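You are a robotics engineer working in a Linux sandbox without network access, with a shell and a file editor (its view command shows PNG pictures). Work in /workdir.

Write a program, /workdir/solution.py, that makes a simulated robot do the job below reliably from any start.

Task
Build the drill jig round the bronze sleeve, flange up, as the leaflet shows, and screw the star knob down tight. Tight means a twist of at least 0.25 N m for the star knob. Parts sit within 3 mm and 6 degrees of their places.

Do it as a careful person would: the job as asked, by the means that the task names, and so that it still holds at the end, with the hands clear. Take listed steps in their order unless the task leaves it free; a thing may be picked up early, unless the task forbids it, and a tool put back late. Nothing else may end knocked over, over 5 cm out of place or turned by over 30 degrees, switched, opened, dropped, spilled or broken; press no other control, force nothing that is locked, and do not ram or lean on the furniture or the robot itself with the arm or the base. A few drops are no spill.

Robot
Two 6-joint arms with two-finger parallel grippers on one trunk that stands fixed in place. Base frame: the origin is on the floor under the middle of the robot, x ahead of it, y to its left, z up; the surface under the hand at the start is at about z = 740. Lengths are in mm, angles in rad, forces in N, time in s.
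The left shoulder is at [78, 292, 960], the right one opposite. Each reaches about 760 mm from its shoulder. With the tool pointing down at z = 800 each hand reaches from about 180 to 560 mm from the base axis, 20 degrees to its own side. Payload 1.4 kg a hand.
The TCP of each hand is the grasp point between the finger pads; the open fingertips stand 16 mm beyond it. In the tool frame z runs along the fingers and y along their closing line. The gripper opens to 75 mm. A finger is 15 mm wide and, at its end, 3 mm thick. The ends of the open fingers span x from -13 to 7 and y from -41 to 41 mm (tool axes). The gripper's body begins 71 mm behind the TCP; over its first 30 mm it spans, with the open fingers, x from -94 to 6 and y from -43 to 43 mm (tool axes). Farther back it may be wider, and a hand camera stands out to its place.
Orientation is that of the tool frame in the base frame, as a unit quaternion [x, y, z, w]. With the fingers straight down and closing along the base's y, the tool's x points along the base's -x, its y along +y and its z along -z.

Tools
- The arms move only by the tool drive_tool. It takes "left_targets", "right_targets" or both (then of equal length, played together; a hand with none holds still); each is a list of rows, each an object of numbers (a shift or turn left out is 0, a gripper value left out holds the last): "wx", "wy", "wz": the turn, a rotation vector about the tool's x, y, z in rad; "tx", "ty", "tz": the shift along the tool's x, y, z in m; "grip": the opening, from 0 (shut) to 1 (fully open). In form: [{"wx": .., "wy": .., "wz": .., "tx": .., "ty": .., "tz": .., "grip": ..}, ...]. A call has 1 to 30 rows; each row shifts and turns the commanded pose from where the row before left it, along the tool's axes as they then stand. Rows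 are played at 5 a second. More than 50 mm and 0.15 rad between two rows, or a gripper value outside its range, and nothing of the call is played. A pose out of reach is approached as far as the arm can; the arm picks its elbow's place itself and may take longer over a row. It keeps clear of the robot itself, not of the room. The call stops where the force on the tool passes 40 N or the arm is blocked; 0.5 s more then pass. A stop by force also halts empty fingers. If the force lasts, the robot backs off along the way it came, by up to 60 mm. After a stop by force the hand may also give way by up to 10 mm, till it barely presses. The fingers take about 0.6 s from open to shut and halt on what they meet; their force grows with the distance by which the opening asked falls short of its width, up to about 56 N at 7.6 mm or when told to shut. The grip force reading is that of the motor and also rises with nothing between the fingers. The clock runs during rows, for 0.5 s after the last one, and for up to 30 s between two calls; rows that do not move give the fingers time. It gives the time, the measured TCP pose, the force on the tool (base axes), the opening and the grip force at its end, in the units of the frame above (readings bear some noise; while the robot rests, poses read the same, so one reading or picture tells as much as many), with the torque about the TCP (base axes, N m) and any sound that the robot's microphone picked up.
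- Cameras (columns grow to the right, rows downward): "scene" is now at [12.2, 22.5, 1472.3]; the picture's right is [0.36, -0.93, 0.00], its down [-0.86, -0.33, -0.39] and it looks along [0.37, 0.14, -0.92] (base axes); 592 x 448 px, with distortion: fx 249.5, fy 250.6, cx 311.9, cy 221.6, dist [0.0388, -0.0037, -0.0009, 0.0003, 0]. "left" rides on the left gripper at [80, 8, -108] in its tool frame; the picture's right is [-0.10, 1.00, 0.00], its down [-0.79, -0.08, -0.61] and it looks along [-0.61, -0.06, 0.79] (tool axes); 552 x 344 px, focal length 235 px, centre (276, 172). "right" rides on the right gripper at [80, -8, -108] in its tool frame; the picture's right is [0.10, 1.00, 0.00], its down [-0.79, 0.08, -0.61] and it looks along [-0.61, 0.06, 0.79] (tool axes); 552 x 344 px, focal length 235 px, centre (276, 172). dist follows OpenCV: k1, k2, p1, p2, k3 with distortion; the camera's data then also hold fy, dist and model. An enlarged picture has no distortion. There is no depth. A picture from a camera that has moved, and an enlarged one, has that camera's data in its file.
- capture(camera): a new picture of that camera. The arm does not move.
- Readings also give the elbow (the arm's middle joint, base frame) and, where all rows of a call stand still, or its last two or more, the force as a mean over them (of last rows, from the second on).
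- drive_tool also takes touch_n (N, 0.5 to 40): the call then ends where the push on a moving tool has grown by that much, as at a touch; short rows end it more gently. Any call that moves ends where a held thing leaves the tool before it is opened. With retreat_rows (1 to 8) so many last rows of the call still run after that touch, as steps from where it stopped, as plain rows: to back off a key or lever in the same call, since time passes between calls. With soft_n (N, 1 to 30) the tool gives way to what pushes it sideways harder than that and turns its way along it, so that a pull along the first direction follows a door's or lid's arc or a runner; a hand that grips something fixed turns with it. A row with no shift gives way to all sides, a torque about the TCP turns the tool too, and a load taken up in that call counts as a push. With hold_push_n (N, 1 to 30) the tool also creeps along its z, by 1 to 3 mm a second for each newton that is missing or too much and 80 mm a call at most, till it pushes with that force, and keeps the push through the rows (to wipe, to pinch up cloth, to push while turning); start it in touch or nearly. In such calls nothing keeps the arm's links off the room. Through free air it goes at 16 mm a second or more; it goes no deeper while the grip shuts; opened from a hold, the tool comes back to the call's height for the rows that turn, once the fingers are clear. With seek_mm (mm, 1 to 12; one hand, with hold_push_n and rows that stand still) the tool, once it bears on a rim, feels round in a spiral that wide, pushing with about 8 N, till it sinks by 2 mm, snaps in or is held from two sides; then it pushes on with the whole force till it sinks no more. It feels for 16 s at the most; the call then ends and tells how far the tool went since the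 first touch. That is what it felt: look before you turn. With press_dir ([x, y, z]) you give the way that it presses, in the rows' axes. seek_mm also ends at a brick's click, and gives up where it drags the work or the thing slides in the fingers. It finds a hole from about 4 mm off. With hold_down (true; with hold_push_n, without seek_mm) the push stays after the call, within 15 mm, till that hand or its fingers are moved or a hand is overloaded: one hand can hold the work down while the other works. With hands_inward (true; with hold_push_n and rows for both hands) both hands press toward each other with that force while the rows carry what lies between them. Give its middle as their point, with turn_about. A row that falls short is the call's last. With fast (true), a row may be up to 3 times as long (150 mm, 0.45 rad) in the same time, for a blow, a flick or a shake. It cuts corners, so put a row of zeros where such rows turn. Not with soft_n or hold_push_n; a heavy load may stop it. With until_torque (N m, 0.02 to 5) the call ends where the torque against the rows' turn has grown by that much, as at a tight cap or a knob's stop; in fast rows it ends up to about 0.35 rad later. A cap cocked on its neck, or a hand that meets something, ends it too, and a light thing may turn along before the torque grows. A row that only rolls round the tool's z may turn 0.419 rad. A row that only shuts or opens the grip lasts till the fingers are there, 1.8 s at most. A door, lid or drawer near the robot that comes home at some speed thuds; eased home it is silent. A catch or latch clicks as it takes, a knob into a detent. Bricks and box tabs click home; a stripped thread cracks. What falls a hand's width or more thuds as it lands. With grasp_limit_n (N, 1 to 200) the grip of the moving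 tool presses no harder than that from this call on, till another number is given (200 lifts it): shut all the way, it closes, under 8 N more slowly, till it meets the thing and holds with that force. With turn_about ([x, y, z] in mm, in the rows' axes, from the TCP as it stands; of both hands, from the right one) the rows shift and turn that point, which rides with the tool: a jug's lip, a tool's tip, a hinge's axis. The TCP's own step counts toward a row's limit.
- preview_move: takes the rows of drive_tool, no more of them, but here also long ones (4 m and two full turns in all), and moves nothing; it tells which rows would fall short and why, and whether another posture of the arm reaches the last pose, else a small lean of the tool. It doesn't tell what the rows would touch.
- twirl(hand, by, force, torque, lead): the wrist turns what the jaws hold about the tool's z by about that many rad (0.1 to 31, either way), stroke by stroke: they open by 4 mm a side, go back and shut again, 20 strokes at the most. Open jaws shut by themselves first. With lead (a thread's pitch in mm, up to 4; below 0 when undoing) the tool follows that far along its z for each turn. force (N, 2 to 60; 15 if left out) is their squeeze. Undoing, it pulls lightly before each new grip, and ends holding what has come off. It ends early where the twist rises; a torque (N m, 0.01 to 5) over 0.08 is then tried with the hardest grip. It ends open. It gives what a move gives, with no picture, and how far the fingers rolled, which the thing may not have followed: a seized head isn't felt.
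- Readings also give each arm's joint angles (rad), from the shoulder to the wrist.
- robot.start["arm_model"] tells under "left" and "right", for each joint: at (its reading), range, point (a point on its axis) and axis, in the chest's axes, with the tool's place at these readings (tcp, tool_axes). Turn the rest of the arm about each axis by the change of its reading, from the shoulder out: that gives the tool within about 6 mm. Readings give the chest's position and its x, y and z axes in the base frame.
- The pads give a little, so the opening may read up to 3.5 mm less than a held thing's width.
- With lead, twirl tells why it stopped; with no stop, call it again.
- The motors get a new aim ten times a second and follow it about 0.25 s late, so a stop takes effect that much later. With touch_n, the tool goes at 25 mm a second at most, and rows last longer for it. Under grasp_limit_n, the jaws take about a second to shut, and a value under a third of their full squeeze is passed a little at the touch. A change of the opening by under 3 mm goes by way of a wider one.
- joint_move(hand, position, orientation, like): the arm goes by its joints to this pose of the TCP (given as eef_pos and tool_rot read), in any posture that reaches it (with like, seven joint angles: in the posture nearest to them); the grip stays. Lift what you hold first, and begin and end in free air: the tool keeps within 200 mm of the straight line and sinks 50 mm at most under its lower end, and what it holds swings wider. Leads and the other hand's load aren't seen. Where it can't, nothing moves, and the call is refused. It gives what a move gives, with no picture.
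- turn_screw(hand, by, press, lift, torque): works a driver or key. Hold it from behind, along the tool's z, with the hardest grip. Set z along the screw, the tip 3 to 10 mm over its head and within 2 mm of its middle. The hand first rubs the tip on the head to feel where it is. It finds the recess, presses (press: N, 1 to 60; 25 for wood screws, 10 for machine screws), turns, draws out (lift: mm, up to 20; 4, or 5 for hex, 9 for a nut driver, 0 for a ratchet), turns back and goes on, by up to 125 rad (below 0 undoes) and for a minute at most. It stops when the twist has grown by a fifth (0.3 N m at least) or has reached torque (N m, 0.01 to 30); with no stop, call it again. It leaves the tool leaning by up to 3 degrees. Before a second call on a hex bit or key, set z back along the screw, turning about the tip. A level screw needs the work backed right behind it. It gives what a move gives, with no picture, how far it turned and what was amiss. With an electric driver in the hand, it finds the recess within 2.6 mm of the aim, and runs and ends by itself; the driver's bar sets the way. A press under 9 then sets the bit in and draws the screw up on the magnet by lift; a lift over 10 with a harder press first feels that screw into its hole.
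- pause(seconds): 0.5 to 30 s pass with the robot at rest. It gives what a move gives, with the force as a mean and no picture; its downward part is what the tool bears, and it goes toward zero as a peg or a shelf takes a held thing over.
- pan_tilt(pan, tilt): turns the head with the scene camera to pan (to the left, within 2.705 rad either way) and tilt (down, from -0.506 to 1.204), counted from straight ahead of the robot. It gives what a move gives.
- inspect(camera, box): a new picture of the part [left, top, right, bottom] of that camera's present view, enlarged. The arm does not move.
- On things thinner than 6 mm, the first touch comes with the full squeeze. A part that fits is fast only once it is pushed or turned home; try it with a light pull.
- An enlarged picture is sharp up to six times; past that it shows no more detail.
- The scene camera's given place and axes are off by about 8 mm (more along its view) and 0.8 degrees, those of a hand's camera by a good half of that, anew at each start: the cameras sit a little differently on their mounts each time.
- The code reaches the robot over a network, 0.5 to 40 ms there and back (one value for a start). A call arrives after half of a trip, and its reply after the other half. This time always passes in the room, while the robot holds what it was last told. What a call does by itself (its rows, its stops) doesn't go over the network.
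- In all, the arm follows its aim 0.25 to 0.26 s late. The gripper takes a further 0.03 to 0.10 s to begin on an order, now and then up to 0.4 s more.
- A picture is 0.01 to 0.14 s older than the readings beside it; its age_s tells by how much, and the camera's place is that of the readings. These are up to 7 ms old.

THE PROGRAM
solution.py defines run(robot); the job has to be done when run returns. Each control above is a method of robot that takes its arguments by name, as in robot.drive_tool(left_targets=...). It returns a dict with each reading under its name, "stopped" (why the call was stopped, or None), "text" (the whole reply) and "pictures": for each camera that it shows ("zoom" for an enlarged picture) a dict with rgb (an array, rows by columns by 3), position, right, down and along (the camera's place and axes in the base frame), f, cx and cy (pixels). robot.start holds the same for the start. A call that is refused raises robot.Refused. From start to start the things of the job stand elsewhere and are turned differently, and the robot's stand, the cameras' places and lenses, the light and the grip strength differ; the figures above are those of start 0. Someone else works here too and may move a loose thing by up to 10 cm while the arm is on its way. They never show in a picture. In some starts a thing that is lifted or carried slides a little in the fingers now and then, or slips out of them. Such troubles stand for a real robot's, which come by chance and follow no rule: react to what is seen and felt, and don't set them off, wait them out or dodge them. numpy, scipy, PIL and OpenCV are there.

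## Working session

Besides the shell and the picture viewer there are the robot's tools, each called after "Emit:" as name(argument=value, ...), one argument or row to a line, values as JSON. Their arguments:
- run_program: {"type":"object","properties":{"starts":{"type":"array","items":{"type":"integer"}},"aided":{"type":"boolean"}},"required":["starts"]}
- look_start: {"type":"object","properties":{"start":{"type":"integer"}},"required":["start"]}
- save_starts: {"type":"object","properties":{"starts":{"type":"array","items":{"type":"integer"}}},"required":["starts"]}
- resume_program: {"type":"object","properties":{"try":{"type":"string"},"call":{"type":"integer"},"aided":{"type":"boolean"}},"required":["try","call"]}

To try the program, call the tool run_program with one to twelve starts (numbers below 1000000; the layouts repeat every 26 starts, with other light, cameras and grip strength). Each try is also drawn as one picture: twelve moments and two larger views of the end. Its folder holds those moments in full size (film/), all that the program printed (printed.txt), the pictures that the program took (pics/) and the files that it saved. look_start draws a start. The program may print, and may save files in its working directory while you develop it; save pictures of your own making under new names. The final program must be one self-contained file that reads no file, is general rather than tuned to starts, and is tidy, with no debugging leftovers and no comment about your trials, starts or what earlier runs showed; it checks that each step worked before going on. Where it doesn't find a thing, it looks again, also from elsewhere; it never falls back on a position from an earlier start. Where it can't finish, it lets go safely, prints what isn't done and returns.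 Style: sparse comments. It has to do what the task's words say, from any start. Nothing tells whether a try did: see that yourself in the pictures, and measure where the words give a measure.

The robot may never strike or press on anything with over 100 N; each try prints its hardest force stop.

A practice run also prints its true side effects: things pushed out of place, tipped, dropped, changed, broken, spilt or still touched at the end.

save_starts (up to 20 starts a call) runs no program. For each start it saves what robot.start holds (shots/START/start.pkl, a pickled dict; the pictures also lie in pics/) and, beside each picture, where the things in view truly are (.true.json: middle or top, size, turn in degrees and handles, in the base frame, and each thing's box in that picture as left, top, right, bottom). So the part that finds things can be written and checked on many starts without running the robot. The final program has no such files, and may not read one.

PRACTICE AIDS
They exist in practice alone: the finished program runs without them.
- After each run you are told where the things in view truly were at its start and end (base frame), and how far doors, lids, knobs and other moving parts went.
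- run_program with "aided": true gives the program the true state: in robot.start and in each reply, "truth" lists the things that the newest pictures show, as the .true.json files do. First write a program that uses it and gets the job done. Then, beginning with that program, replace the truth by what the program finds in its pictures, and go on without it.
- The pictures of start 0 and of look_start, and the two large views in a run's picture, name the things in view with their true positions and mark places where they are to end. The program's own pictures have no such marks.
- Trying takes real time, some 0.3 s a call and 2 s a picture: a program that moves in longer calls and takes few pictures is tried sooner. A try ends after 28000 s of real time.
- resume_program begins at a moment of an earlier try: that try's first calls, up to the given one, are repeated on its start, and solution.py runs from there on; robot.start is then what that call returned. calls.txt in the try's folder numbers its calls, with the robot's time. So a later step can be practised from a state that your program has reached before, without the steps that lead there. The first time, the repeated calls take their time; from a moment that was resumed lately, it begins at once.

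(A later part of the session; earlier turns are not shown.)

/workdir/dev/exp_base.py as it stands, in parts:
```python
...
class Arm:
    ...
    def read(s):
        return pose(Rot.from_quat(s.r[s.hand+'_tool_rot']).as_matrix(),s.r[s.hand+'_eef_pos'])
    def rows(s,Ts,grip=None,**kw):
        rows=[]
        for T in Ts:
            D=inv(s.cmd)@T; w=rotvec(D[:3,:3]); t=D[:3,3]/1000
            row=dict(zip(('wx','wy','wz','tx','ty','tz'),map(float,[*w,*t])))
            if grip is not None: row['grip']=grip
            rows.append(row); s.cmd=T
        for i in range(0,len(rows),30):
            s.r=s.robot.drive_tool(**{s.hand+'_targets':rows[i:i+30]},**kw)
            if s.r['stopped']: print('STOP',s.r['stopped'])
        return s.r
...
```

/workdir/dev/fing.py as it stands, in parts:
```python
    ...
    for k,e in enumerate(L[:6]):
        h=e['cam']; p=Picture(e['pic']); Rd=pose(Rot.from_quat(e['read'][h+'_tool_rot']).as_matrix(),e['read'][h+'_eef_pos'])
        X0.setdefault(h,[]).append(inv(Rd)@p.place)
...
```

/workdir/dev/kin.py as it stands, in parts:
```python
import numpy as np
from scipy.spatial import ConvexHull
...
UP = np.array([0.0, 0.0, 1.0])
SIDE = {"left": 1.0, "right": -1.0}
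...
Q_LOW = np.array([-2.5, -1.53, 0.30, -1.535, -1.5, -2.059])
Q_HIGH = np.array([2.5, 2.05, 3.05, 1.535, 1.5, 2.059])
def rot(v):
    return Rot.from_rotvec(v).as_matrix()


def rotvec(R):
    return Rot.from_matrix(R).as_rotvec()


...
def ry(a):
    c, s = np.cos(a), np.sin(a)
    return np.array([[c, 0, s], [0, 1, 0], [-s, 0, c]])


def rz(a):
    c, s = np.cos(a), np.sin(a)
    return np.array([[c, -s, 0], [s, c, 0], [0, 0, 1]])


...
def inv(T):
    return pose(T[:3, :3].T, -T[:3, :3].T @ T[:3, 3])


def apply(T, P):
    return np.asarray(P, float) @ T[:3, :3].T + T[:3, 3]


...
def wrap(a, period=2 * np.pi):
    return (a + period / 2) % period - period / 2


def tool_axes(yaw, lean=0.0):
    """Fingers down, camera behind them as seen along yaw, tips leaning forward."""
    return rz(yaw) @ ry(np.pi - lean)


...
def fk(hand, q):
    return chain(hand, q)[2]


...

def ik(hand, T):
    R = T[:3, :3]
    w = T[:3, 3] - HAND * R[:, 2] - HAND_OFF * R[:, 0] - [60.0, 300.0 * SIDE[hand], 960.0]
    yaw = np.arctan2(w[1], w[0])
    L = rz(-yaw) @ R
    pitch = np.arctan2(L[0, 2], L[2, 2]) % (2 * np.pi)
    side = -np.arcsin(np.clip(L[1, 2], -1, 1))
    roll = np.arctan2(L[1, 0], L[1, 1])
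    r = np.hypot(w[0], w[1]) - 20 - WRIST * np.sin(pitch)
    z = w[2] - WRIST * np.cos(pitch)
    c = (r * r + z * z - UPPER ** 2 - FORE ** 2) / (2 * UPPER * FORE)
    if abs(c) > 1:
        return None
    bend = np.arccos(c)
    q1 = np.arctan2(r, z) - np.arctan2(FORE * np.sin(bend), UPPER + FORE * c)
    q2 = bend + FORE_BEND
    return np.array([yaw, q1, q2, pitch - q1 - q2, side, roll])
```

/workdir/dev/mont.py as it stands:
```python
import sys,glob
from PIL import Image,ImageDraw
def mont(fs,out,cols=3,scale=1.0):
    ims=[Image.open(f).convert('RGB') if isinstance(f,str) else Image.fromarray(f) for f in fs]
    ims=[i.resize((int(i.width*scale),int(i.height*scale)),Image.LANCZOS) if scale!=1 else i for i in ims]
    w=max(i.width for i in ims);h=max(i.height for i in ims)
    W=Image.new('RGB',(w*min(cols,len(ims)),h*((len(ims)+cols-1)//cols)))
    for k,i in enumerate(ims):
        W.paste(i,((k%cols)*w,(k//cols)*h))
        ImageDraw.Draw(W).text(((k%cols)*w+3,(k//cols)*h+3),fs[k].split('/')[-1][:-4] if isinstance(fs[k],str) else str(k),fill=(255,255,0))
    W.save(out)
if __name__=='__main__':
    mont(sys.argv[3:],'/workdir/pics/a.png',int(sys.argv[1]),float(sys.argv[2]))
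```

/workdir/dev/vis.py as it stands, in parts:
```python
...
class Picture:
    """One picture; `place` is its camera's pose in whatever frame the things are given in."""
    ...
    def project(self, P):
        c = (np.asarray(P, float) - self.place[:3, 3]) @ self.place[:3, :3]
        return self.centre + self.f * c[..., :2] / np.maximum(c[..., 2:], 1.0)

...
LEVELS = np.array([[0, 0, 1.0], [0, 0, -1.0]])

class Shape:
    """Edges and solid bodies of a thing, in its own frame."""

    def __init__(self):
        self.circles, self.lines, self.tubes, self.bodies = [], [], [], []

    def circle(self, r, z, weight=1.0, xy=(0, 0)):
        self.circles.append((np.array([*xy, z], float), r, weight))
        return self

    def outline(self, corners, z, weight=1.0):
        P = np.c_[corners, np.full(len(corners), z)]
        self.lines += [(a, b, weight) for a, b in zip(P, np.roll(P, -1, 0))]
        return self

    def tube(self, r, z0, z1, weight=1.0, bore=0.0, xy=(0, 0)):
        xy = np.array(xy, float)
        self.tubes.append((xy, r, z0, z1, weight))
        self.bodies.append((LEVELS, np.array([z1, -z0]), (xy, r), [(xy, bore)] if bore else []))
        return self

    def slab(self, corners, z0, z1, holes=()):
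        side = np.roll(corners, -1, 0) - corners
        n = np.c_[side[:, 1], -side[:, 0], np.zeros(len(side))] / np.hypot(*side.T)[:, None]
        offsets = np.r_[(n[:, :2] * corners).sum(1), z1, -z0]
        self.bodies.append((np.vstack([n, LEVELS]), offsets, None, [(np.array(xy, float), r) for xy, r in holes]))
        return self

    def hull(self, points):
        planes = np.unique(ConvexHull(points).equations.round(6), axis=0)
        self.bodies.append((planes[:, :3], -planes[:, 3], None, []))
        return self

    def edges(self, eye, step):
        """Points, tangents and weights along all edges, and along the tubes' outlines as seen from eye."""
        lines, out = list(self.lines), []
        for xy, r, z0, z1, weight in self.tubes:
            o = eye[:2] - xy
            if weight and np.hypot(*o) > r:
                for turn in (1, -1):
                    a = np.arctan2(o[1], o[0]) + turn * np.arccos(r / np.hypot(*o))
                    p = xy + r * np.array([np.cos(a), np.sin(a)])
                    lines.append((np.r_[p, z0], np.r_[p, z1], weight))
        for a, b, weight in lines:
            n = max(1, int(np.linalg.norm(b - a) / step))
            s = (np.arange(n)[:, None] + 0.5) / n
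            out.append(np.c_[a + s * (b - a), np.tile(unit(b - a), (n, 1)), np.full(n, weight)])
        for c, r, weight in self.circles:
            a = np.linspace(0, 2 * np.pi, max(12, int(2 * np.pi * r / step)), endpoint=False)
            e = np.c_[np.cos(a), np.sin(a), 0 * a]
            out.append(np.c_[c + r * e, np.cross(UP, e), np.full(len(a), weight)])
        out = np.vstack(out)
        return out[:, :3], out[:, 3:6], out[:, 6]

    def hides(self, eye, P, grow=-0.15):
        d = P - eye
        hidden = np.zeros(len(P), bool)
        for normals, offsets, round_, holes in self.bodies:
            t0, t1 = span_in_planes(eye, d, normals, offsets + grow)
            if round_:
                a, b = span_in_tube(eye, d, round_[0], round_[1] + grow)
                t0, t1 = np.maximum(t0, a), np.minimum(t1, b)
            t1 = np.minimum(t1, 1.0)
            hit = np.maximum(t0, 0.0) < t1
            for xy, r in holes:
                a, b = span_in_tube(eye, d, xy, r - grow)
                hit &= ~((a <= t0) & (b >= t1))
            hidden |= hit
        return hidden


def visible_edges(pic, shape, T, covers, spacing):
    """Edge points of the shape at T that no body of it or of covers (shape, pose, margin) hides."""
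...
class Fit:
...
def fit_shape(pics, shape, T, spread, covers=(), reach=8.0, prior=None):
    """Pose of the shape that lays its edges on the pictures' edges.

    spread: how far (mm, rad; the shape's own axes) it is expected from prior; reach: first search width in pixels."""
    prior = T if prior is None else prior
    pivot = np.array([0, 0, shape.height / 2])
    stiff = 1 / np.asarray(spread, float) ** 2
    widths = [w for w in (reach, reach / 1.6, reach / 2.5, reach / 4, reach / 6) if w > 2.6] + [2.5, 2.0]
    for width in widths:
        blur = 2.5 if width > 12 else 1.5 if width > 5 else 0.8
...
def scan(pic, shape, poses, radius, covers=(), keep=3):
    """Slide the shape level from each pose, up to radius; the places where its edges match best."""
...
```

View /workdir/pics/a.png

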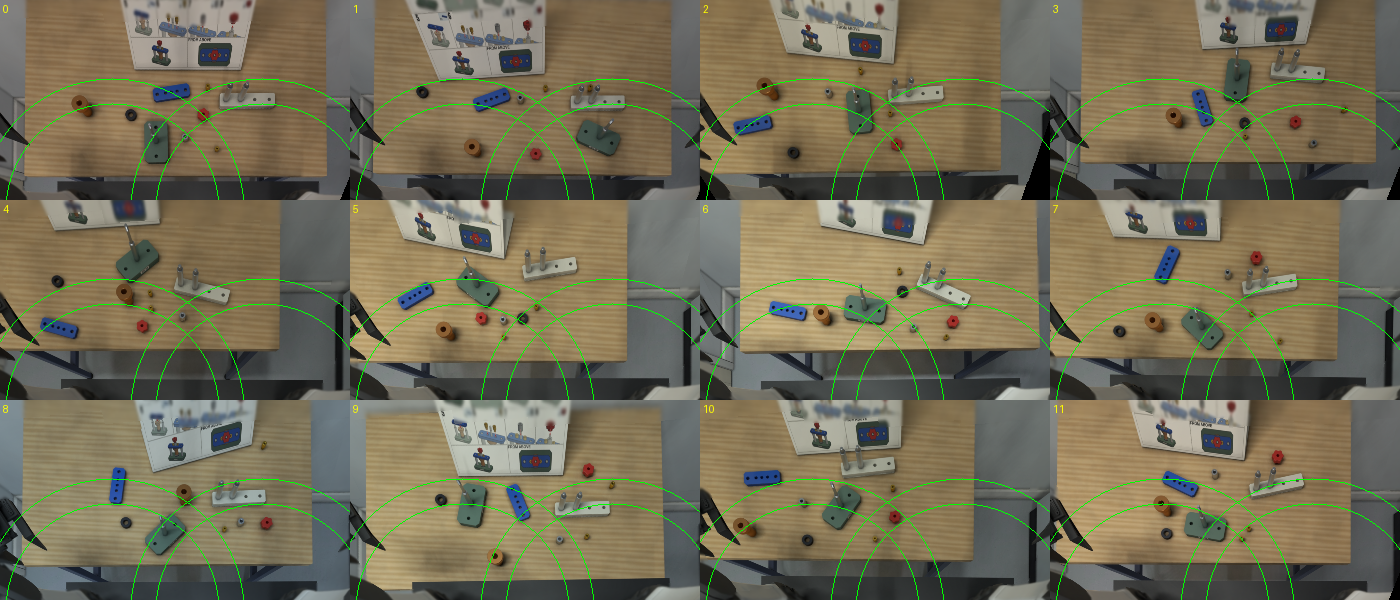

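```bash
cd /workdir/dev; python3 - <<'E'
s=open('vis.py').read()
a=s.index('class Shape:'); b=s.index('    def edges(self')
s=s[:a]+'''class Shape:
    """Edges and solid bodies of a thing, in its own frame."""

    def __init__(self, height=0.0):
        self.height = height
        self.circles, self.lines, self.tubes, self.bodies = [], [], [], []
        self.skin = np.zeros((0, 3))

    def circle(self, r, z, weight=1.0, xy=(0, 0)):
        self.circles.append((np.array([*xy, z], float), r, weight))
        return self

    def outline(self, corners, z, weight=1.0):
        P = np.c_[corners, np.full(len(corners), z)]
        self.lines += [(a, b, weight) for a, b in zip(P, np.roll(P, -1, 0))]
        return self

    def tube(self, r, z0, z1, weight=1.0, bore=0.0, xy=(0, 0)):
        xy = np.array(xy, float)
        self.tubes.append((xy, r, z0, z1, weight))
        self.bodies.append((LEVELS, np.array([z1, -z0]), (xy, r), [(xy, bore)] if bore else []))
        a = np.linspace(0, 2 * np.pi, max(10, int(r)), endpoint=False)
        return self.clothe(xy + r * np.c_[np.cos(a), np.sin(a)], z0, z1)

    def slab(self, corners, z0, z1, holes=()):
        side = np.roll(corners, -1, 0) - corners
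        n = np.c_[side[:, 1], -side[:, 0], np.zeros(len(side))] / np.hypot(*side.T)[:, None]
        offsets = np.r_[(n[:, :2] * corners).sum(1), z1, -z0]
        self.bodies.append((np.vstack([n, LEVELS]), offsets, None, [(np.array(xy, float), r) for xy, r in holes]))
        rim = np.vstack([np.linspace(a, a + d, int(np.hypot(*d) / 8) + 1, endpoint=False) for a, d in zip(corners, side)])
        return self.clothe(rim, z0, z1).clothe(np.vstack([rim[::2] * 0.66, rim[::3] * 0.33]), z1, z1)

    def clothe(self, rim, z0, z1):
        levels = np.linspace(z0, z1, int(np.ceil((z1 - z0) / 12)) + 1)
        self.skin = np.vstack([self.skin] + [np.c_[rim, np.full(len(rim), z)] for z in levels])
        return self

    def hull(self, points):
        planes = np.unique(ConvexHull(points).equations.round(4), axis=0)
        self.bodies.append((planes[:, :3], -planes[:, 3], None, []))
        self.skin = np.vstack([self.skin, points])
        return self

    def add(self, other, shift):
        d = np.array(shift, float)
        self.circles += [(c + d, r, w) for c, r, w in other.circles]
        self.lines += [(a + d, b + d, w) for a, b, w in other.lines]
        self.tubes += [(xy + d[:2], r, z0 + d[2], z1 + d[2], w) for xy, r, z0, z1, w in other.tubes]
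        self.bodies += [(n, o + n @ d, round_ and (round_[0] + d[:2], round_[1]), [(xy + d[:2], r) for xy, r in holes])
                        for n, o, round_, holes in other.bodies]
        self.skin = np.vstack([self.skin, other.skin + d])
        return self

    def distance(self, P):
        """A lower bound on how far the nearest of the points is from the solid."""
        best = np.inf
        for normals, offsets, round_, _ in self.bodies:
            d = (normals @ P.T - offsets[:, None]).max(0)
            if round_:
                d = np.maximum(d, np.hypot(*(P[:, :2] - round_[0]).T) - round_[1])
            best = min(best, d.min(initial=np.inf))
        return best

'''+s[b:]
open('vis.py','w').write(s)
E
cat > parts.py <<'E'


def clipped(length, width, cut):
    a, b = length / 2, width / 2
    half = [(a, cut - b), (a, b - cut), (a - cut, b), (cut - a, b)]
    return np.array(half + [(-x, -y) for x, y in half], float)


def drum(r, z0, z1, bevel, bore, mouth, shape=None):
    """A bored cylinder with bevelled rims."""
    s = (shape or Shape(z1)).tube(r, z0 + bevel, z1 - bevel, bore=bore)
    s.circle(r, z0 + bevel).circle(r, z1 - bevel).circle(r - bevel, z1, 0.5).circle(r - bevel, z0, 0.5)
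    return s.circle(bore + mouth, z1, 0.7).circle(bore, z1 - mouth).circle(bore + mouth, z0, 0.7).circle(bore, z0 + mouth)


def base_shape():
    s, rim = Shape(120), clipped(160, 90, 12)
    s.slab(rim, 0, 19.4, [((x, 0), 6.7) for x in (-PILLAR_X, PILLAR_X)]).outline(rim, 19.4).outline(rim, 0.8, 0.5)
    for x in (-PILLAR_X, PILLAR_X):
        s.circle(6.2, 19, 1, (x, 0)).circle(7.2, 20, 0.5, (x, 0))
    s.tube(9.6, 20, 87.5).circle(9.6, 20, 0.5).circle(9.6, 87.5).circle(6.5, 91, 0.5)
    return s.tube(5, 87.5, STUD_TOP - 1.2).circle(5, STUD_TOP - 1.2).circle(3.8, STUD_TOP)


def sleeve_shape():
    s = Shape(62).tube(16.8, 0.2, 49, bore=9.7).circle(16.8, 0.2).circle(11, 0, 0.7).circle(9.7, 1.3)
    return drum(29, 49, 62, 1, 9.7, 1.3, s)


def pillar_shape():
    s = Shape(101).tube(10.5, 13.6, 86.4).circle(10.5, 13.6).circle(10.5, 86.4)
    s.tube(6, 1.5, 13.6).circle(6, 1.5).circle(4.5, 0).circle(6, 13, 0.5)
    return s.tube(6, 86.4, 99.5).circle(6, 99.5).circle(4.5, 101).circle(6, 87.5, 0.5)


def plate_shape():
    holes = [((0, 0), 5.4)] + [((k * x, 0), r) for k in (1, -1) for x, r in ((PILLAR_X, 6.3), (BUSH_X, 5.2))]
    s, rim = Shape(12), clipped(144, 50, 8)
    s.slab(rim, 0.6, 11.4, holes).outline(rim, 11.4).outline(rim, 0.6)
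    for xy, r in holes:
        s.circle(r, 10.7, 1, xy).circle(r + 1.3, 12, 0.5, xy).circle(r, 1.3, 1, xy)
    return s


def bush_shape():
    s = Shape(24).tube(5.2, 0.2, 11.6).circle(5.2, 0.2).circle(2.5, 0, 0.5)
    return drum(8.5, 11.2, 24, 0.6, 2.5, 1.5, s)


def knob_shape():
    a = np.linspace(0, 2 * np.pi, 60, endpoint=False)
    star = (21 + 2 * np.cos(6 * a))[:, None] * np.c_[np.cos(a), np.sin(a)]
    s = Shape(26).outline(star, 25).outline(star, 13.1).tube(11.8, 0, 13.1, bore=5.3).circle(11.8, 0.5)
    s.circle(5.3, 25.5).circle(5.3, 0.5).tube(19, 13.1, 25, 0, bore=5.3)
    for lobe in star[::10]:
        s.tube(6, 13.1, 25, 0, xy=lobe * 16.8 / 23)
    return s


def holder_shape():
    rim = clipped(212, 50, 3.7)
    return Shape(20).slab(rim, 0, 18.5).outline(rim, 18.5).outline(rim, 1.5, 0.5)


PILLAR_X, BUSH_X, STUD_TOP = 56.0, 22.2, 148.0
SHAPES = {"base": base_shape(), "ring": drum(21, 0, 12, 0.6, 10.2, 1.0), "sleeve": sleeve_shape(),
          "pillar": pillar_shape(), "plate": plate_shape(), "bush": bush_shape(),
          "collar": drum(12, 0, 26, 0.6, 5.3, 1.2), "knob": knob_shape(), "holder": holder_shape()}

# A finger's outline as its camera sees it, for a shut gripper.
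FINGER = np.array([[7.5, 21.3, -48], [7.1, 7.6, -14.6], [7.1, 2.6, 13], [6.4, 0, 13], [-3.7, 0, 13],
                   [-16.8, 0.1, -1.5], [-54.8, 2.8, -43]])


def box(x, y, z):
    return np.array([(a, b, c) for a in x for b in y for c in z], float)


@lru_cache(maxsize=None)
def hand_shape(width):
    """The gripper opened to that many mm, with its camera and wrist, in the tool frame."""
    s = Shape()
    knuckle = box((-29, 7.1), (0, 7.6), [-14.6])
    for side in (1, -1):
        def placed(P):
            return (P + [0, width / 2, 0]) * [1, side, 1]
        s.hull(placed(np.vstack([box((-3.7, 7.1), (0, 2.8), [13]), knuckle])))
        s.hull(placed(np.vstack([knuckle, box((-60, 7.5), (0, 21.3), [-48])])))
        s.hull(placed(np.vstack([box((-60, 7.5), (0, 21.3), [-48]), box((-92, 7.5), (0, 24), (-57, -70))])))
        s.lines += [(a, b, 1.0) for a, b in zip(placed(FINGER), placed(FINGER[1:]))]
    s.hull(box((-94, 7), (-45, 45), (-68, -101))).hull(box((-78, -10), (-36, 36), (-101, -270)))
    s.hull(box((-17, 80), (-14, 14), (-134, -117)))
    return s.hull(box((-13, 13), (-22, 22), (-14, 17)) @ ry(-0.66).T + [88, 0, -122])
E
sed -i 's/^import numpy as np$/from functools import lru_cache\n\nimport cv2\nimport numpy as np\nfrom scipy.optimize import least_squares/' kin.py; sed -i '1{/^import cv2$/d}' vis.py
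cat > arm.py <<'E'


TABLE = 740.0
MOUNT = {"left": pose(rot([-0.49606, -0.54801, 1.60175]), [79.8, 7.7, -108.3]),
         "right": pose(rot([-0.53347, -0.48423, 1.4158]), [79.8, -7.7, -108.3])}
FRICTION = np.array([5, 13, 13, 9, 8, 7]) * 1e-3
SHAKE = FRICTION * [1, 1, -1, 1, 1, 1]


def blend(A, B, s):
    return pose(A[:3, :3] @ rot(s * rotvec(A[:3, :3].T @ B[:3, :3])), A[:3, 3] + s * (B[:3, 3] - A[:3, 3]))


def shifted(T, d):
    return pose(T[:3, :3], T[:3, 3] + d)


def steps_between(A, B, step, turn):
    angle = np.linalg.norm(rotvec(A[:3, :3].T @ B[:3, :3]))
    return int(max(1, np.ceil(np.linalg.norm(B[:3, 3] - A[:3, 3]) / step), np.ceil(angle / turn)))


class Arm:
    """One arm. Its methods take and give true poses; `offsets` are what its joint readings lack."""

    def __init__(self, robot, hand):
        self.robot, self.hand = robot, hand
        self.shoulder = np.array([60.0, 300.0 * SIDE[hand]])
        self.offsets, self.mount = np.zeros(6), MOUNT[hand]
        self.finger_mount, self.sightings = None, []
        self.reply = robot.start
        self.opening = 75
        self.resync()

    def read_pose(self):
        return pose(Rot.from_quat(self.reply[self.hand + "_tool_rot"]).as_matrix(), self.reply[self.hand + "_eef_pos"])

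    def read_joints(self, T=None):
        return ik(self.hand, self.read_pose() if T is None else T, stretch=True)

    def resync(self):
        self.order, self.trim = self.read_pose(), np.zeros(6)
        self.aim = self.joints()

    def joints(self):
        return self.read_joints() + self.offsets

    def pose(self):
        return fk(self.hand, self.joints())

    def width(self):
        return self.reply[self.hand + "_gripper_width"]

    def solve(self, T, slack=0.02):
        q = ik(self.hand, T)
        if q is None:
            return None
        low, high = np.minimum(q, q - self.offsets), np.maximum(q, q - self.offsets)
        return q if np.all(low > Q_LOW + slack) and np.all(high < Q_HIGH - slack) else None

    def play(self, path, opening=None, **options):
        """Drive through a list of joint angles, one row each."""
        if opening is not None:
            self.opening = opening
        orders = []
        for q in path:
            last = orders[-1] if orders else self.order
            goal = fk(self.hand, np.clip(q - self.offsets + self.trim, Q_LOW, Q_HIGH))
            n = steps_between(last, goal, 48, 0.145)
            orders += [blend(last, goal, k / n) for k in range(1, n + 1)]
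        for first in range(0, len(orders), 30):
            rows = []
            for T in orders[first:first + 30]:
                D = inv(self.order) @ T
                values = np.r_[rotvec(D[:3, :3]), D[:3, 3] / 1000, self.opening / 75]
                rows.append(dict(zip(("wx", "wy", "wz", "tx", "ty", "tz", "grip"), map(float, values))))
                self.order = T
            self.reply = self.robot.drive_tool(**{self.hand + "_targets": rows}, **options)
            if self.reply["stopped"]:
                print("STOP", self.reply["text"][:300])
                self.resync()
                return False
        self.aim = path[-1]
        return True

    def line(self, A, B, step):
        n = steps_between(A, B, step, 0.1)
        return [ik(self.hand, blend(A, B, k / n), stretch=True) for k in range(1, n + 1)]

    def straight(self, T, step=20.0, **options):
        return self.play(self.line(fk(self.hand, self.aim), T, step), **options)

    def shake(self, q, first=2.5, rows=12):
        """A dying shake about q, which frees the joints from their friction."""
        return [q + SHAKE * size * (-1) ** k for k, size in enumerate(np.linspace(first, 0.5, rows))] + [q]

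    def grip(self, opening, **options):
        return self.play([self.aim] * 2, opening, **options)

    def photo(self, box=None):
        if box is None:
            data = self.robot.capture(camera=self.hand)["pictures"][self.hand]
        else:
            data = self.robot.inspect(camera=self.hand, box=[float(v) for v in box])["pictures"]["zoom"]
        pic = Picture(data)
        pic.joints = self.read_joints(pic.place @ inv(MOUNT[self.hand]))
        pic.tool = fk(self.hand, pic.joints + self.offsets)
        pic.place = pic.tool @ self.mount
        return pic

    def zoom(self, points, margin=12.0):
        """An enlarged picture that holds the points and a margin in mm round them."""
        local = apply(inv(self.pose() @ self.mount), points)
        depth = np.maximum(local[:, 2:], 30.0)
        uv, pad = [276, 172] + 235 * local[:, :2] / depth, 235 * margin / depth
        frame = np.array([552.0, 344.0])
        low, high = np.clip((uv - pad).min(0), 0, frame), np.clip((uv + pad).max(0), 0, frame)
        size = frame * np.clip(((high - low) / frame).max(), 1 / 6, 1)
        corner = np.clip((low + high - size) / 2, 0, frame - size)
        return self.photo([*corner, *(corner + size)])

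    def find_fingers(self):
        """How the camera sits on the gripper, from the open fingers' outlines."""
        pic = self.photo([156, 100, 396, 250])
        pic.place = MOUNT[self.hand]
        fingers = Shape()
        fingers.lines = hand_shape(75).lines
        fits = [fit_shape([pic], fingers, T, [4, 4, 4, 0.004, 0.004, 0.004], reach=10, prior=np.eye(4))
                for _, T in scan(pic, fingers, [pose(p=[0, 0, z]) for z in range(-12, 13, 3)], 14)]
        best = max(fits, key=lambda f: f.support)
        print("fingers", self.hand, round(best.support, 2), best.T[:3, 3])
        if best.support > 0.7:
            self.mount = self.finger_mount = inv(best.T) @ MOUNT[self.hand]
        return best.support > 0.7

    def calibrate(self):
        """Joint offsets that make all sightings show a base that stands still and upright on the table."""
        priors = list({id(s.prior): s.prior for s in self.sightings}.values())

        def mount(x):
            return pose(rot(x[6:9] * 0.005)) @ self.finger_mount

        def misses(x):
            out = [x]
            for s in self.sightings:
                k = 9 + 3 * [id(p) for p in priors].index(id(s.prior))
                T, mm, rad = s.prior
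                base = T @ pose(rz(x[k + 2] * rad), [x[k] * mm, x[k + 1] * mm, 0])
                D = inv(base) @ fk(self.hand, s.joints + x[:6] * 0.035) @ mount(x) @ s.in_camera
                out.append(s.weight @ np.r_[apply(D, 60 * UP) - 60 * UP, rotvec(D[:3, :3])])
            return np.concatenate(out)

        found = least_squares(misses, np.zeros(9 + 3 * len(priors)), loss="soft_l1", f_scale=2.0)
        self.aim = self.aim + found.x[:6] * 0.035 - self.offsets
        self.offsets, self.mount = found.x[:6] * 0.035, mount(found.x)
        return np.abs(found.fun[len(found.x):]).max()
E
python3 - <<'E'
s=open('/workdir/dev/kin.py').read()
s=s.replace("def ik(hand, T):","def ik(hand, T, stretch=False):").replace("    if abs(c) > 1:\n        return None\n","    if abs(c) > 1 and not stretch:\n        return None\n    c = np.clip(c, -1, 1)\n")
open('/workdir/dev/kin.py','w').write(s)
E
cat > t.py <<'E'
for f in ['kin','vis','parts','arm','tools']: exec(open(f+'.py').read())
import time
M,m,X0=pickle.load(open('fing.pkl','rb'))
class R: pass
for s in range(1,13):
    L=pickle.load(open(f'../runs/011_start{s}/log.pkl','rb'))
    for k,h in enumerate(SIDE):
        r=R(); r.start=L[3*k+2]['read']; r.inspect=lambda **kw:{'pictures':{'zoom':L[3*k+2]['pic']}}
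        a=Arm(r,h); t=time.time(); a.find_fingers(); mm=m[(s-1)*2+k]
        ref=pose(p=[0,0,-3])@X0[h]@pose(rot(np.radians(mm[3:])),mm[:3])
        print('    ',(a.mount@inv(ref))[:3,3],round(time.time()-t,2))
E
python3 t.py | paste - -
```

```text
fingers left 0.92 [-1.24 -0.02 -4.13]	     [-0.    0.04 -0.08] 0.48
fingers right 0.96 [ 0.45  6.76 -0.59]	     [-0.08 -0.04 -0.07] 0.43
fingers left 0.94 [-2.83 -1.39  3.66]	     [ 0.04  0.08 -0.09] 0.45
fingers right 0.94 [ 4.6   0.7  -5.37]	     [-0.1   0.05  0.12] 0.48
fingers left 0.95 [-0.32 -3.83  2.91]	     [-0.08  0.06  0.05] 0.45
fingers right 0.95 [ 0.02 -0.17 -2.98]	     [-0.03 -0.03 -0.12] 0.44
fingers left 0.94 [ 2.83 -1.87 -0.54]	     [-0.12 -0.1   0.19] 0.48
fingers right 0.96 [1.82 5.16 6.66]	     [-0.01 -0.04  0.01] 0.59
fingers left 0.95 [-3.49 -5.22 -1.84]	     [-0.02 -0.   -0.07] 0.62
fingers right 0.94 [-3.96  0.71 -0.15]	     [-0.2  -0.06  0.15] 0.56
fingers left 0.96 [ 0.34 -2.54  2.86]	     [-0.08 -0.    0.09] 0.48
fingers right 0.95 [2.74 0.47 2.7 ]	     [ 0.01  0.02 -0.17] 0.48
fingers left 0.93 [-1.67 -2.64 -1.73]	     [ 0.13 -0.01  0.02] 0.48
fingers right 0.96 [0.13 0.77 1.25]	     [-0.18 -0.02  0.11] 0.51
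fingers left 0.92 [3.6  0.04 0.01]	     [ 0.08 -0.1   0.04] 0.49
fingers right 0.95 [-5.26  4.4   1.67]	     [-0.04 -0.04 -0.19] 0.5
fingers left 0.96 [-2.2   1.74  4.38]	     [-0.12 -0.01  0.13] 0.53
fingers right 0.94 [ 0.51 -3.81 -8.03]	     [-0.2  -0.05  0.28] 0.5
fingers left 0.91 [ 2.91 -0.62 -7.8 ]	     [-0.06  0.03 -0.15] 0.49
fingers right 0.95 [ 5.48  4.15 -5.47]	     [-0.18 -0.02  0.28] 0.52
fingers left 0.92 [ 2.11  1.77 -6.71]	     [-0.27  0.06  0.36] 0.55
fingers right 0.95 [4.15 0.38 3.24]	     [-0.06  0.05  0.05] 0.51
fingers left 0.95 [-1.69 -1.8   0.38]	     [-0.18  0.05  0.19] 0.5
fingers right 0.96 [-4.23 -1.66  4.21]	     [-0.11 -0.05  0.08] 0.52
```

```bash
cd /workdir/dev; python3 - <<'E'
s=open('kin.py').read()
s=s.replace("    c = np.clip(c, -1, 1)\n","    c = np.clip(c, -1, 1) if stretch != 'safe' else np.clip(c, -0.9, 0.993)\n")
s=s.replace("    c = np.clip(c, -1, 1) if stretch != 'safe' else np.clip(c, -0.9, 0.993)\n","    c = np.clip(c, -1, 0.998 if stretch else 1)\n")
open('kin.py','w').write(s)
E
cat > world.py <<'E'


class Thing:
    """Something on the table; `doubt` is how many mm its place may be off."""

    def __init__(self, kind, T, doubt):
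        self.kind, self.shape, self.T, self.doubt = kind, SHAPES[kind], T, doubt

    def points(self):
        return apply(self.T, self.shape.skin)

    def middle(self):
        return apply(self.T, UP * self.shape.height / 2)


class Sighting:
    def __init__(self, pic, fit, prior):
        self.joints, self.in_camera, self.prior = pic.joints, inv(pic.place) @ fit.T, prior
        cov = 2 * fit.cov + np.diag([0.8, 0.8, 0.8, 0.003, 0.003, 0.003]) ** 2
        self.weight = np.linalg.inv(np.linalg.cholesky(cov))


def clearance(T, opening, points, load=None, floor=-np.inf):
    """Room between the hand at T, with its load (shape, pose in the hand), and the points and a floor."""
    local = (points - T[:3, 3]) @ T[:3, :3]
    local = local[(local[:, 2] < 160) & (np.abs(local[:, :2]) < 150).all(1)]
    hand = hand_shape(int(opening))
    room = min(hand.distance(local), apply(T, hand.skin)[:, 2].min() - floor)
    if load:
        shape, grasp = load
        room = min(room, shape.distance(apply(inv(grasp), local)), apply(T @ grasp, shape.skin)[:, 2].min() - floor)
    return room


class Bench:
    """The two arms and what they know of the table."""

    def __init__(self, robot):
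        self.robot = robot
        self.arms = {hand: Arm(robot, hand) for hand in SIDE}
        self.things, self.wall = [], np.zeros((0, 3))

    def obstacles(self, *but):
        return np.vstack([self.wall] + [t.points() for t in self.things if t not in but])

    def covers(self, pic, arm, *but):
        out = [(t.shape, t.T, 0.5 + t.doubt / 4) for t in self.things if t not in but]
        return out + [(hand_shape(int(round(arm.width()))), pic.tool, 1.0)]

    def travel(self, arm, goal, held=None, load=None):
        """Take the hand to goal on the lowest way that keeps clear of everything."""
        points, start, end = self.obstacles(held), arm.aim, arm.solve(goal, 0.0)
        if end is None:
            end = arm.nearest(goal)
        margin = 22.0 if arm.sightings else 45.0
        A, B = fk(arm.hand, start), fk(arm.hand, end)

        def room(T):
            return clearance(T, arm.width(), points, load, TABLE + 30)

        ends = [(T[:3, 3], room(T) - 1.5) for T in (A, B)]
        best = None
        for level in TABLE + np.array([0, 80, 110, 140, 170, 200, 240, 280, 330]):
            up, down = (arm.line(T, shifted(T, UP * max(level - T[2, 3], 0)), 20) for T in (A, B))
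            n = max(steps_between(fk(arm.hand, up[-1]), fk(arm.hand, down[-1]), 28, 0.11),
                    int(np.abs(up[-1] - down[-1]).max() / 0.1))
            path = up + list(np.linspace(up[-1], down[-1], n + 1)) + down[::-1] + [end]
            poses = [fk(arm.hand, q) for q in path]
            spare = min(room(T) - min([margin] + [r + 0.15 * np.linalg.norm(T[:3, 3] - p) for p, r in ends])
                        for U, V in zip([A] + poses, poses) for T in (blend(U, V, 0.5), V))
            if best is None or spare > best[0] + 0.5:
                best = spare, path
            if spare >= 0:
                break
        if best[0] < 0: print("tight travel", round(best[0], 1))
        return arm.play(best[1])

    def park(self, arm):
        side = SIDE[arm.hand]
        self.travel(arm, pose(tool_axes(0.5 * side, 0.1), [210, 450 * side, 1000]))

    def viewpoints(self, arm, target, distances, margin):
        """Joint angles from which the hand's camera sees the target well."""
        points = self.obstacles()
        toward = np.arctan2(*(target[:2] - arm.shoulder)[::-1])
        for distance in distances:
            for lean in np.radians([0, 12, -12, 25, 38]):
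                for turn in np.radians([0, 30, -30, 60, -60, 90, -90]):
                    R = tool_axes(toward + turn, lean)
                    T = pose(R, target - R @ (MOUNT[arm.hand][:3, 3] + distance * np.array([-0.42, 0, 0.91])))
                    q = arm.solve(T, 0.08)
                    if q is not None and clearance(T, 75, points, floor=TABLE + 20) > margin:
                        yield q

    def calibrate(self, arm, base, views=6):
        """Look at the base from several sides to learn how far the arm's readings are off."""
        prior, used = (base.T, base.doubt / 2, 0.015), []
        for attempt in range(views + 4):
            known = len(arm.sightings) >= 2
            options = []
            for distances in ((250, 300), (350, 400), (450, 520), (600, 700)):
                if len(options) < 8:
                    options += self.viewpoints(arm, apply(base.T, 50 * UP), distances, 25 if known else 50)
            q = max(options, key=lambda q: min([np.linalg.norm((q - u) * [2, 1, 1, 1.5, 1.5, 0.8]) for u in used], default=-abs(q[5])))
            used.append(q)
            self.travel(arm, fk(arm.hand, q))
            if arm.finger_mount is None and not arm.find_fingers():
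                continue
            radius = 25 if known else 60
            pic = arm.zoom(base.points(), radius * 0.7)
            covers = self.covers(pic, arm, base)
            turns, lifts = ((0,), (0,)) if known else ((-0.07, 0, 0.07), (-24, -12, 0, 12, 24))
            starts = scan(pic, base.shape, [base.T @ pose(rz(a), z * UP) for a in turns for z in lifts], radius, covers, 4)
            fit = max((fit_shape([pic], base.shape, T, [20, 20, 20, 0.08, 0.08, 0.08], covers, 12) for _, T in starts),
                      key=lambda f: f.support)
            keep("cal", pic, base.shape, fit.T, covers)
            if fit.support > 0.5:
                arm.sightings.append(Sighting(pic, fit, prior))
                worst = arm.calibrate()
                seen = fk(arm.hand, pic.joints + arm.offsets) @ arm.mount @ arm.sightings[-1].in_camera
                base.T = upright(seen)
                print("cal", arm.hand, "%.2f" % fit.support, "worst %.1f" % worst, np.degrees(arm.offsets), seen[:3, 3], np.degrees(seen[:2, 2]))
            if sum(s.prior is prior for s in arm.sightings) >= views:
                base.doubt = 4.0
                return True
        return False


def yaw_of(T):
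    return np.arctan2(T[1, 0], T[0, 0])


def upright(T, z=TABLE):
    return pose(rz(yaw_of(T)), [T[0, 3], T[1, 3], z])
E
python3 - <<'E'
s=open('/workdir/dev/arm.py').read()
s=s.replace('''        return [ik(self.hand, blend(A, B, k / n), stretch=True) for k in range(1, n + 1)]''','''        return [self.nearest(blend(A, B, k / n)) for k in range(1, n + 1)]''')
s=s.replace('''    def play(self''','''    def nearest(self, T):
        low, high = Q_LOW + np.maximum(self.offsets, 0), Q_HIGH + np.minimum(self.offsets, 0)
        return np.clip(ik(self.hand, T, stretch=True), low, high)

    def play(self''')
open('/workdir/dev/arm.py','w').write(s)
E
cat > dbg.py <<'E'


import pickle
np.set_printoptions(precision=2, suppress=True, linewidth=200)
KEPT = []
def keep(tag, pic, shape=None, T=None, covers=()):
    P = None
    if shape is not None:
        P = pic.project(apply(T, visible_edges(pic, shape, T, covers, 4.0)[0]))
    KEPT.append(dict(tag=tag, jpg=cv2.imencode('.png', pic.rgb)[1], uv=P, place=pic.place, f=pic.f, centre=pic.centre, T=T, tool=getattr(pic, 'tool', None)))
def flush():
    pickle.dump(KEPT, open('kept.pkl', 'wb'))
KIND={'jig base':'base','rest ring':'ring','bronze sleeve':'sleeve','guide pillar':'pillar','bush plate':'plate','drill bush':'bush','clamping collar':'collar','star knob':'knob','pillar holder':'holder'}
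def true_things(robot):
    r = robot.capture(camera='scene')
    return [Thing(KIND[t['name']], pose(rz(np.radians(t['yaw'])), [*t['centre'][:2], t['foot_top_z'][0]]), 12.0) for t in r['truth'] if t['name'] in KIND]
E
cat > e7.py <<'E'
def run(robot):
    b=Bench(robot)
    for a in b.arms.values(): b.park(a)
    robot.pan_tilt(pan=0.1,tilt=1.0)
    b.things=true_things(robot); base=[t for t in b.things if t.kind=='base'][0]; T0=base.T.copy()
    a=b.arms['left']; b.calibrate(a,base); print('base err',(base.T-T0)[:3,3])
    def look(tag):
        pic=a.zoom(base.points(),12); cov=b.covers(pic,a,base)
        f=fit_shape([pic],base.shape,base.T,[5,5,5,.01,.01,.03],cov,12); keep(tag,pic,base.shape,f.T,cov); return f,pic
    def err(T): 
        D=a.pose(); return np.r_[D[:3,3]-T[:3,3],np.degrees(rotvec(D[:3,:3]@T[:3,:3].T))]
    # fingertip on the base's top
    toward=np.arctan2(*(base.T[:2,3]-a.shoulder)[::-1]); yaw=toward+wrap(yaw_of(base.T)+np.pi/2-toward,np.pi)
    R=tool_axes(yaw,0.0); spot=base.T[:3,3]-rz(yaw)@[38,0,0]+[0,0,20]
    R=tool_axes(yaw+np.pi,0)  if False else R
    spot=base.T[:3,3]+rz(yaw)@[0,0,20]; 
    for k,(yw,dx) in enumerate([(toward+wrap(yaw_of(base.T)-toward,np.pi),62)]):
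        R=tool_axes(yw,-0.05); spot=base.T[:3,3]+rz(yw)@[dx,0,20]
        H=pose(R,spot+45*UP)
        if a.solve(H) is None: print('no touch'); break
        b.travel(a,H); a.grip(40)
        for mode in ('plain','ff','dith','both')*2:
            a.straight(shifted(H,25*UP)); a.play(a.shake(a.aim)); e0=err(shifted(H,25*UP))
            path=a.line(shifted(H,25*UP),shifted(H,-10*UP),3.0); dq=path[-1]-a.aim
            ff=FRICTION*np.tanh(dq/0.01)*(0.8 if mode=='ff' else 0.3 if mode=='both' else 0); A=1.3 if mode in('dith','both') else 0
            a.play([q+ff+SHAKE*A*(-1)**i for i,q in enumerate(path)]+[path[-1]+ff]); a.aim=path[-1]
            print(mode,e0[:3],err(shifted(H,-10*UP)))
        a.straight(pose(R,spot+2*UP),4); a.play([a.aim+SHAKE*1.2*(-1)**i for i in range(6)]+[a.aim])
        f,pic=look('touch'); print('touch: sup %.2f'%f.support,'tcp above base top',(inv(f.T)@pic.tool)[2,3]-20,'read',a.pose()[2,3]-760,a.reply['left_contact_force'])
        a.straight(shifted(H,60*UP)); a.grip(75)
    # lift the base
    R=tool_axes(toward,0.25); G=pose(R,base.T[:3,3]+122*UP)
    b.travel(a,shifted(G,60*UP)); a.play(a.shake(a.aim)); f,pic=look('pre'); base.T=f.T; G=pose(R,base.T[:3,3]+122*UP)
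    a.straight(G,10); a.play(a.shake(a.aim)); print('at grasp',err(G)); a.grip(0); a.grip(0); print('width',a.width(),a.reply['left_finger_force'])
    for k in range(1,7):
        U=shifted(G,12*k*UP); a.straight(U,6); a.play([a.aim]*2); print(k,err(U),a.reply['left_contact_force'],a.reply['left_torque'])
    f,pic=look('lifted'); print('lifted',f.support,f.T[:3,3]-base.T[:3,3],np.degrees(f.T[:2,2]))
    d={0:[-10,110,0],3:[-90,60,0],1:[-20,-90,0]}
    V=shifted(G,[-40,70,0]); V[:3,:3]=rz(0.7)@R
    a.straight(shifted(V,72*UP),10); a.straight(V,5); a.play(a.shake(a.aim,1.5,6)); a.grip(75); a.straight(shifted(V,80*UP)); b.park(a)
    flush()
E
cat > build.sh <<'E'
#!/bin/bash
cd /workdir/dev; cat "$@" > ../solution.py; python3 -m pyflakes ../solution.py 2>/dev/null; python3 -c "import ast;ast.parse(open('../solution.py').read())"
E
chmod +x build.sh; ./build.sh kin.py vis.py parts.py arm.py world.py dbg.py e7.py; cd ..; python3 -c "import solution"
```

```text
(no output)
```

Emit:
run_program(
  starts=[0,3],
  aided=true,
)

```text
start 0: the program crashed; ended at 12 s after 7 calls; force stops 0; side effects: none; picture: runs/012_start0/film.png
truly, at the start (base frame, mm): jig base middle [319.0, 145.0, 814.0], turned -171.0 degrees; rest ring middle [464.0, 63.0, 746.0], turned 159.0 degrees; bronze sleeve middle [504.0, 238.0, 771.0], turned -69.0 degrees; guide pillar middle [529.0, -174.0, 796.0], turned -92.0 degrees; drill bush middle [327.0, -195.0, 752.0], turned -138.0 degrees; guide pillar middle [526.0, -230.0, 796.0], turned -92.0 degrees; drill bush middle [402.0, 7.0, 752.0], turned 160.0 degrees; bush plate middle [433.0, 356.0, 746.0], turned -41.0 degrees; clamping collar middle [368.0, -50.0, 753.0], turned -83.0 degrees; star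 knob middle [600.0, -243.0, 753.0], turned 175.0 degrees; pillar holder middle [525.0, -258.0, 750.0], turned -92.0 degrees
truly, at the end (base frame, mm): jig base middle [319.0, 145.0, 814.0], turned -171.0 degrees; rest ring middle [464.0, 63.0, 746.0], turned 159.0 degrees; bronze sleeve middle [504.0, 238.0, 771.0], turned -69.0 degrees; guide pillar middle [529.0, -174.0, 796.0], turned -92.0 degrees; drill bush middle [327.0, -195.0, 752.0], turned -138.0 degrees; guide pillar middle [526.0, -230.0, 796.0], turned -92.0 degrees; drill bush middle [402.0, 7.0, 752.0], turned 160.0 degrees; bush plate middle [433.0, 356.0, 746.0], turned -41.0 degrees; clamping collar middle [368.0, -50.0, 753.0], turned -83.0 degrees; star knob middle [600.0, -243.0, 753.0], turned 175.0 degrees; pillar holder middle [525.0, -258.0, 750.0], turned -92.0 degrees
fingers left 0.96 [-2.25 -0.4  -0.15]
Traceback (most recent call last):
  File "solution.py", line 805, in run
    a=b.arms['left']; b.calibrate(a,base); print('base err',(base.T-T0)[:3,3])
                      ~~~~~~~~~~~^^^^^^^^
  File "solution.py", line 763, in calibrate
    fit = max((fit_shape([pic], base.shape, T, [20, 20, 20, 0.08, 0.08, 0.08], covers, 12) for _, T in starts),
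ValueError: max() iterable argument is empty

start 3: the program crashed; ended at 11 s after 7 calls; force stops 0; side effects: none; picture: runs/012_start3/film.png
truly, at the start (base frame, mm): jig base middle [437.0, 110.0, 814.0], turned -175.0 degrees; rest ring middle [284.0, 372.0, 746.0], turned 130.0 degrees; guide pillar middle [494.0, -25.0, 796.0], turned -86.0 degrees; drill bush middle [594.0, 103.0, 752.0], turned -163.0 degrees; guide pillar middle [498.0, -81.0, 796.0], turned -86.0 degrees; drill bush middle [428.0, -10.0, 752.0], turned -56.0 degrees; bush plate middle [393.0, 528.0, 746.0], turned -79.0 degrees; clamping collar middle [510.0, 228.0, 753.0], turned -126.0 degrees; star knob middle [307.0, -33.0, 753.0], turned -55.0 degrees; pillar holder middle [500.0, -109.0, 750.0], turned -86.0 degrees
truly, at the end (base frame, mm): jig base middle [474.0, 59.0, 814.0], turned -173.0 degrees; rest ring middle [284.0, 372.0, 746.0], turned 130.0 degrees; guide pillar middle [494.0, -25.0, 796.0], turned -86.0 degrees; drill bush middle [594.0, 103.0, 752.0], turned -163.0 degrees; guide pillar middle [498.0, -81.0, 796.0], turned -86.0 degrees; drill bush middle [428.0, -10.0, 752.0], turned -56.0 degrees; bush plate middle [393.0, 528.0, 746.0], turned -79.0 degrees; clamping collar middle [510.0, 228.0, 753.0], turned -126.0 degrees; star knob middle [307.0, -33.0, 753.0], turned -55.0 degrees; pillar holder middle [500.0, -109.0, 750.0], turned -86.0 degrees; leaflet middle [747.0, 173.0, 873.0], turned -96.0 degrees
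fingers left 0.92 [-0.17 -3.74  2.58]
Traceback (most recent call last):
  File "solution.py", line 805, in run
    a=b.arms['left']; b.calibrate(a,base); print('base err',(base.T-T0)[:3,3])
                      ~~~~~~~~~~~^^^^^^^^
  File "solution.py", line 763, in calibrate
    fit = max((fit_shape([pic], base.shape, T, [20, 20, 20, 0.08, 0.08, 0.08], covers, 12) for _, T in starts),
ValueError: max() iterable argument is empty
```

```bash
cd /workdir/dev; python3 - <<'E'
s=open('parts.py').read()
s=s.replace('''def hand_shape(width):
    """The gripper opened to that many mm, with its camera and wrist, in the tool frame."""''','''def hand_shape(width, whole=True):
    """The fingers opened to that many mm, in the tool frame; if whole, with body, camera and wrist."""''')
s=s.replace('''    s.hull(box((-94, 7)''','''    if not whole:
        return s
    s.hull(box((-94, 7)''')
open('parts.py','w').write(s)
s=open('world.py').read()
s=s.replace("hand_shape(int(round(arm.width())))","hand_shape(int(round(arm.width())), False)")
s=s.replace('''            fit = max((fit_shape([pic], base.shape, T, [20, 20, 20, 0.08, 0.08, 0.08], covers, 12) for _, T in starts),
                      key=lambda f: f.support)''','''            fit = max((fit_shape([pic], base.shape, T, [20, 20, 20, 0.08, 0.08, 0.08], covers, 12) for _, T in starts),
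                      key=lambda f: f.support, default=Fit(base.T, 0, 0, None))''')
s=s.replace("radius = 25 if known else 60","radius = 25 if known and not lost else 120")
s=s.replace("prior, used = (base.T, base.doubt / 2, 0.015), []","prior, used, lost = (base.T, base.doubt / 2, 0.015), [], False")
open('world.py','w').write(s)
E
./build.sh kin.py vis.py parts.py arm.py world.py dbg.py e7.py; ls ../runs/012_start3/film; python3 mont.py 4 0.55 ../runs/012_start3/film/{04,06,08,09,10,11}*
```

```text
00_0s.png
01_0s.png
02_5s.png
03_5s.png
04_5s.png
05_5s.png
06_6s.png
07_6s.png
08_6s.png
09_6s.png
10_11s.png
11_11s.png
```

View /workdir/pics/a.png

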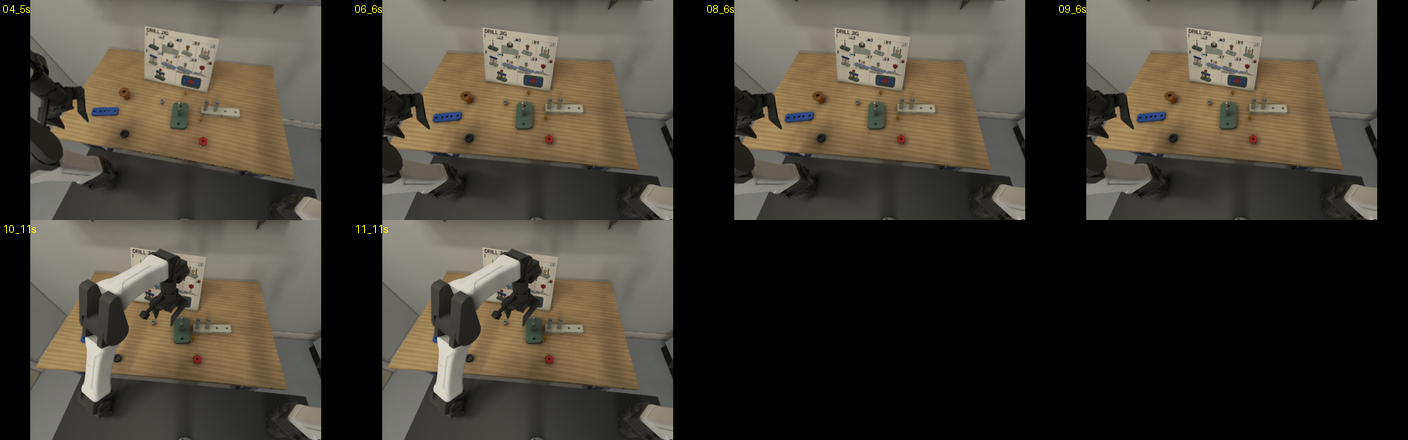

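```bash
cd /workdir/dev; python3 - <<'E'
s=open('world.py').read()
a=s.index('    def calibrate(self, arm, base'); b=s.index('def yaw_of')
s=s[:a]+'''    def calibrate(self, arm, base, views=6):
        """Look at the base from several sides to learn how far the arm's readings are off."""
        stand, used, lost = [base.T, 60.0, 0.1], [], False
        for attempt in range(views + 6):
            known = len(arm.sightings) >= 2 and not lost
            options = []
            for distances in ((250, 300), (350, 400), (450, 520), (600, 700)):
                if len(options) < 8 and (known or distances[0] > 300):
                    options += self.viewpoints(arm, apply(base.T, 50 * UP), distances, 25 if known else 50)
            q = max(options, key=lambda q: min([np.linalg.norm((q - u) * [2, 1, 1, 1.5, 1.5, 0.8]) for u in used], default=-abs(q[5])))
            used.append(q)
            self.travel(arm, fk(arm.hand, q))
            if arm.finger_mount is None and not arm.find_fingers():
                continue
            radius = 25 if known else 140
            pic = arm.zoom(base.points(), radius * 0.7)
            covers = self.covers(pic, arm, base)[0 if known else -1:]
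            turns, lifts = ((0,), (0,)) if known else ((-0.2, -0.1, 0, 0.1, 0.2), (-30, -15, 0, 15, 30))
            starts = scan(pic, base.shape, [base.T @ pose(rz(a), z * UP) for a in turns for z in lifts], radius, covers, 5)
            fit = max((fit_shape([pic], base.shape, T, [20, 20, 20, 0.08, 0.08, 0.08], covers, 12) for _, T in starts),
                      key=lambda f: f.support, default=Fit(base.T, 0, 0, None))
            keep("cal", pic, base.shape, fit.T, covers)
            lost = fit.support < 0.55
            if lost:
                print("cal lost", fit.support)
                continue
            arm.sightings.append(Sighting(pic, fit, stand))
            while arm.calibrate() > 7 and len(arm.sightings) > 1:
                print("dropping a sighting")
                del arm.sightings[[s.stand is stand for s in arm.sightings].index(True)]
            seen = fk(arm.hand, pic.joints + arm.offsets) @ arm.mount @ inv(pic.place) @ fit.T
            base.T = upright(seen)
            print("cal", arm.hand, "%.2f" % fit.support, "worst %.1f" % arm.calibrate(), np.degrees(arm.offsets), seen[:3, 3], np.degrees(seen[:2, 2]))
            if sum(s.stand is stand for s in arm.sightings) >= views:
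                base.doubt = 4.0
                return stand
        return None


'''+s[b:]
s=s.replace("def __init__(self, pic, fit, prior):","def __init__(self, pic, fit, stand):").replace("self.joints, self.in_camera, self.prior = pic.joints, inv(pic.place) @ fit.T, prior","self.joints, self.in_camera, self.stand = pic.joints, inv(pic.place) @ fit.T, stand")
open('world.py','w').write(s)
s=open('arm.py').read()
s=s.replace("s.prior","s.stand").replace("priors","stands")
open('arm.py','w').write(s)
s=open('e7.py').read()
s=s.replace("b.calibrate(a,base); print('base err',(base.T-T0)[:3,3])","""st=b.calibrate(a,base); b.park(a); b.things=true_things(robot); base=[t for t in b.things if t.kind=='base'][0]
    st[:]=[base.T,5,.015]; print(a.calibrate(),np.degrees(a.offsets)); s=a.sightings[-1]; T=fk(a.hand,s.joints+a.offsets)@a.mount@s.in_camera; print('base err',(T-base.T)[:3,3]); base.T=upright(T)""")
open('e7.py','w').write(s)
E
./build.sh kin.py vis.py parts.py arm.py world.py dbg.py e7.py
```

```text
(no output)
```

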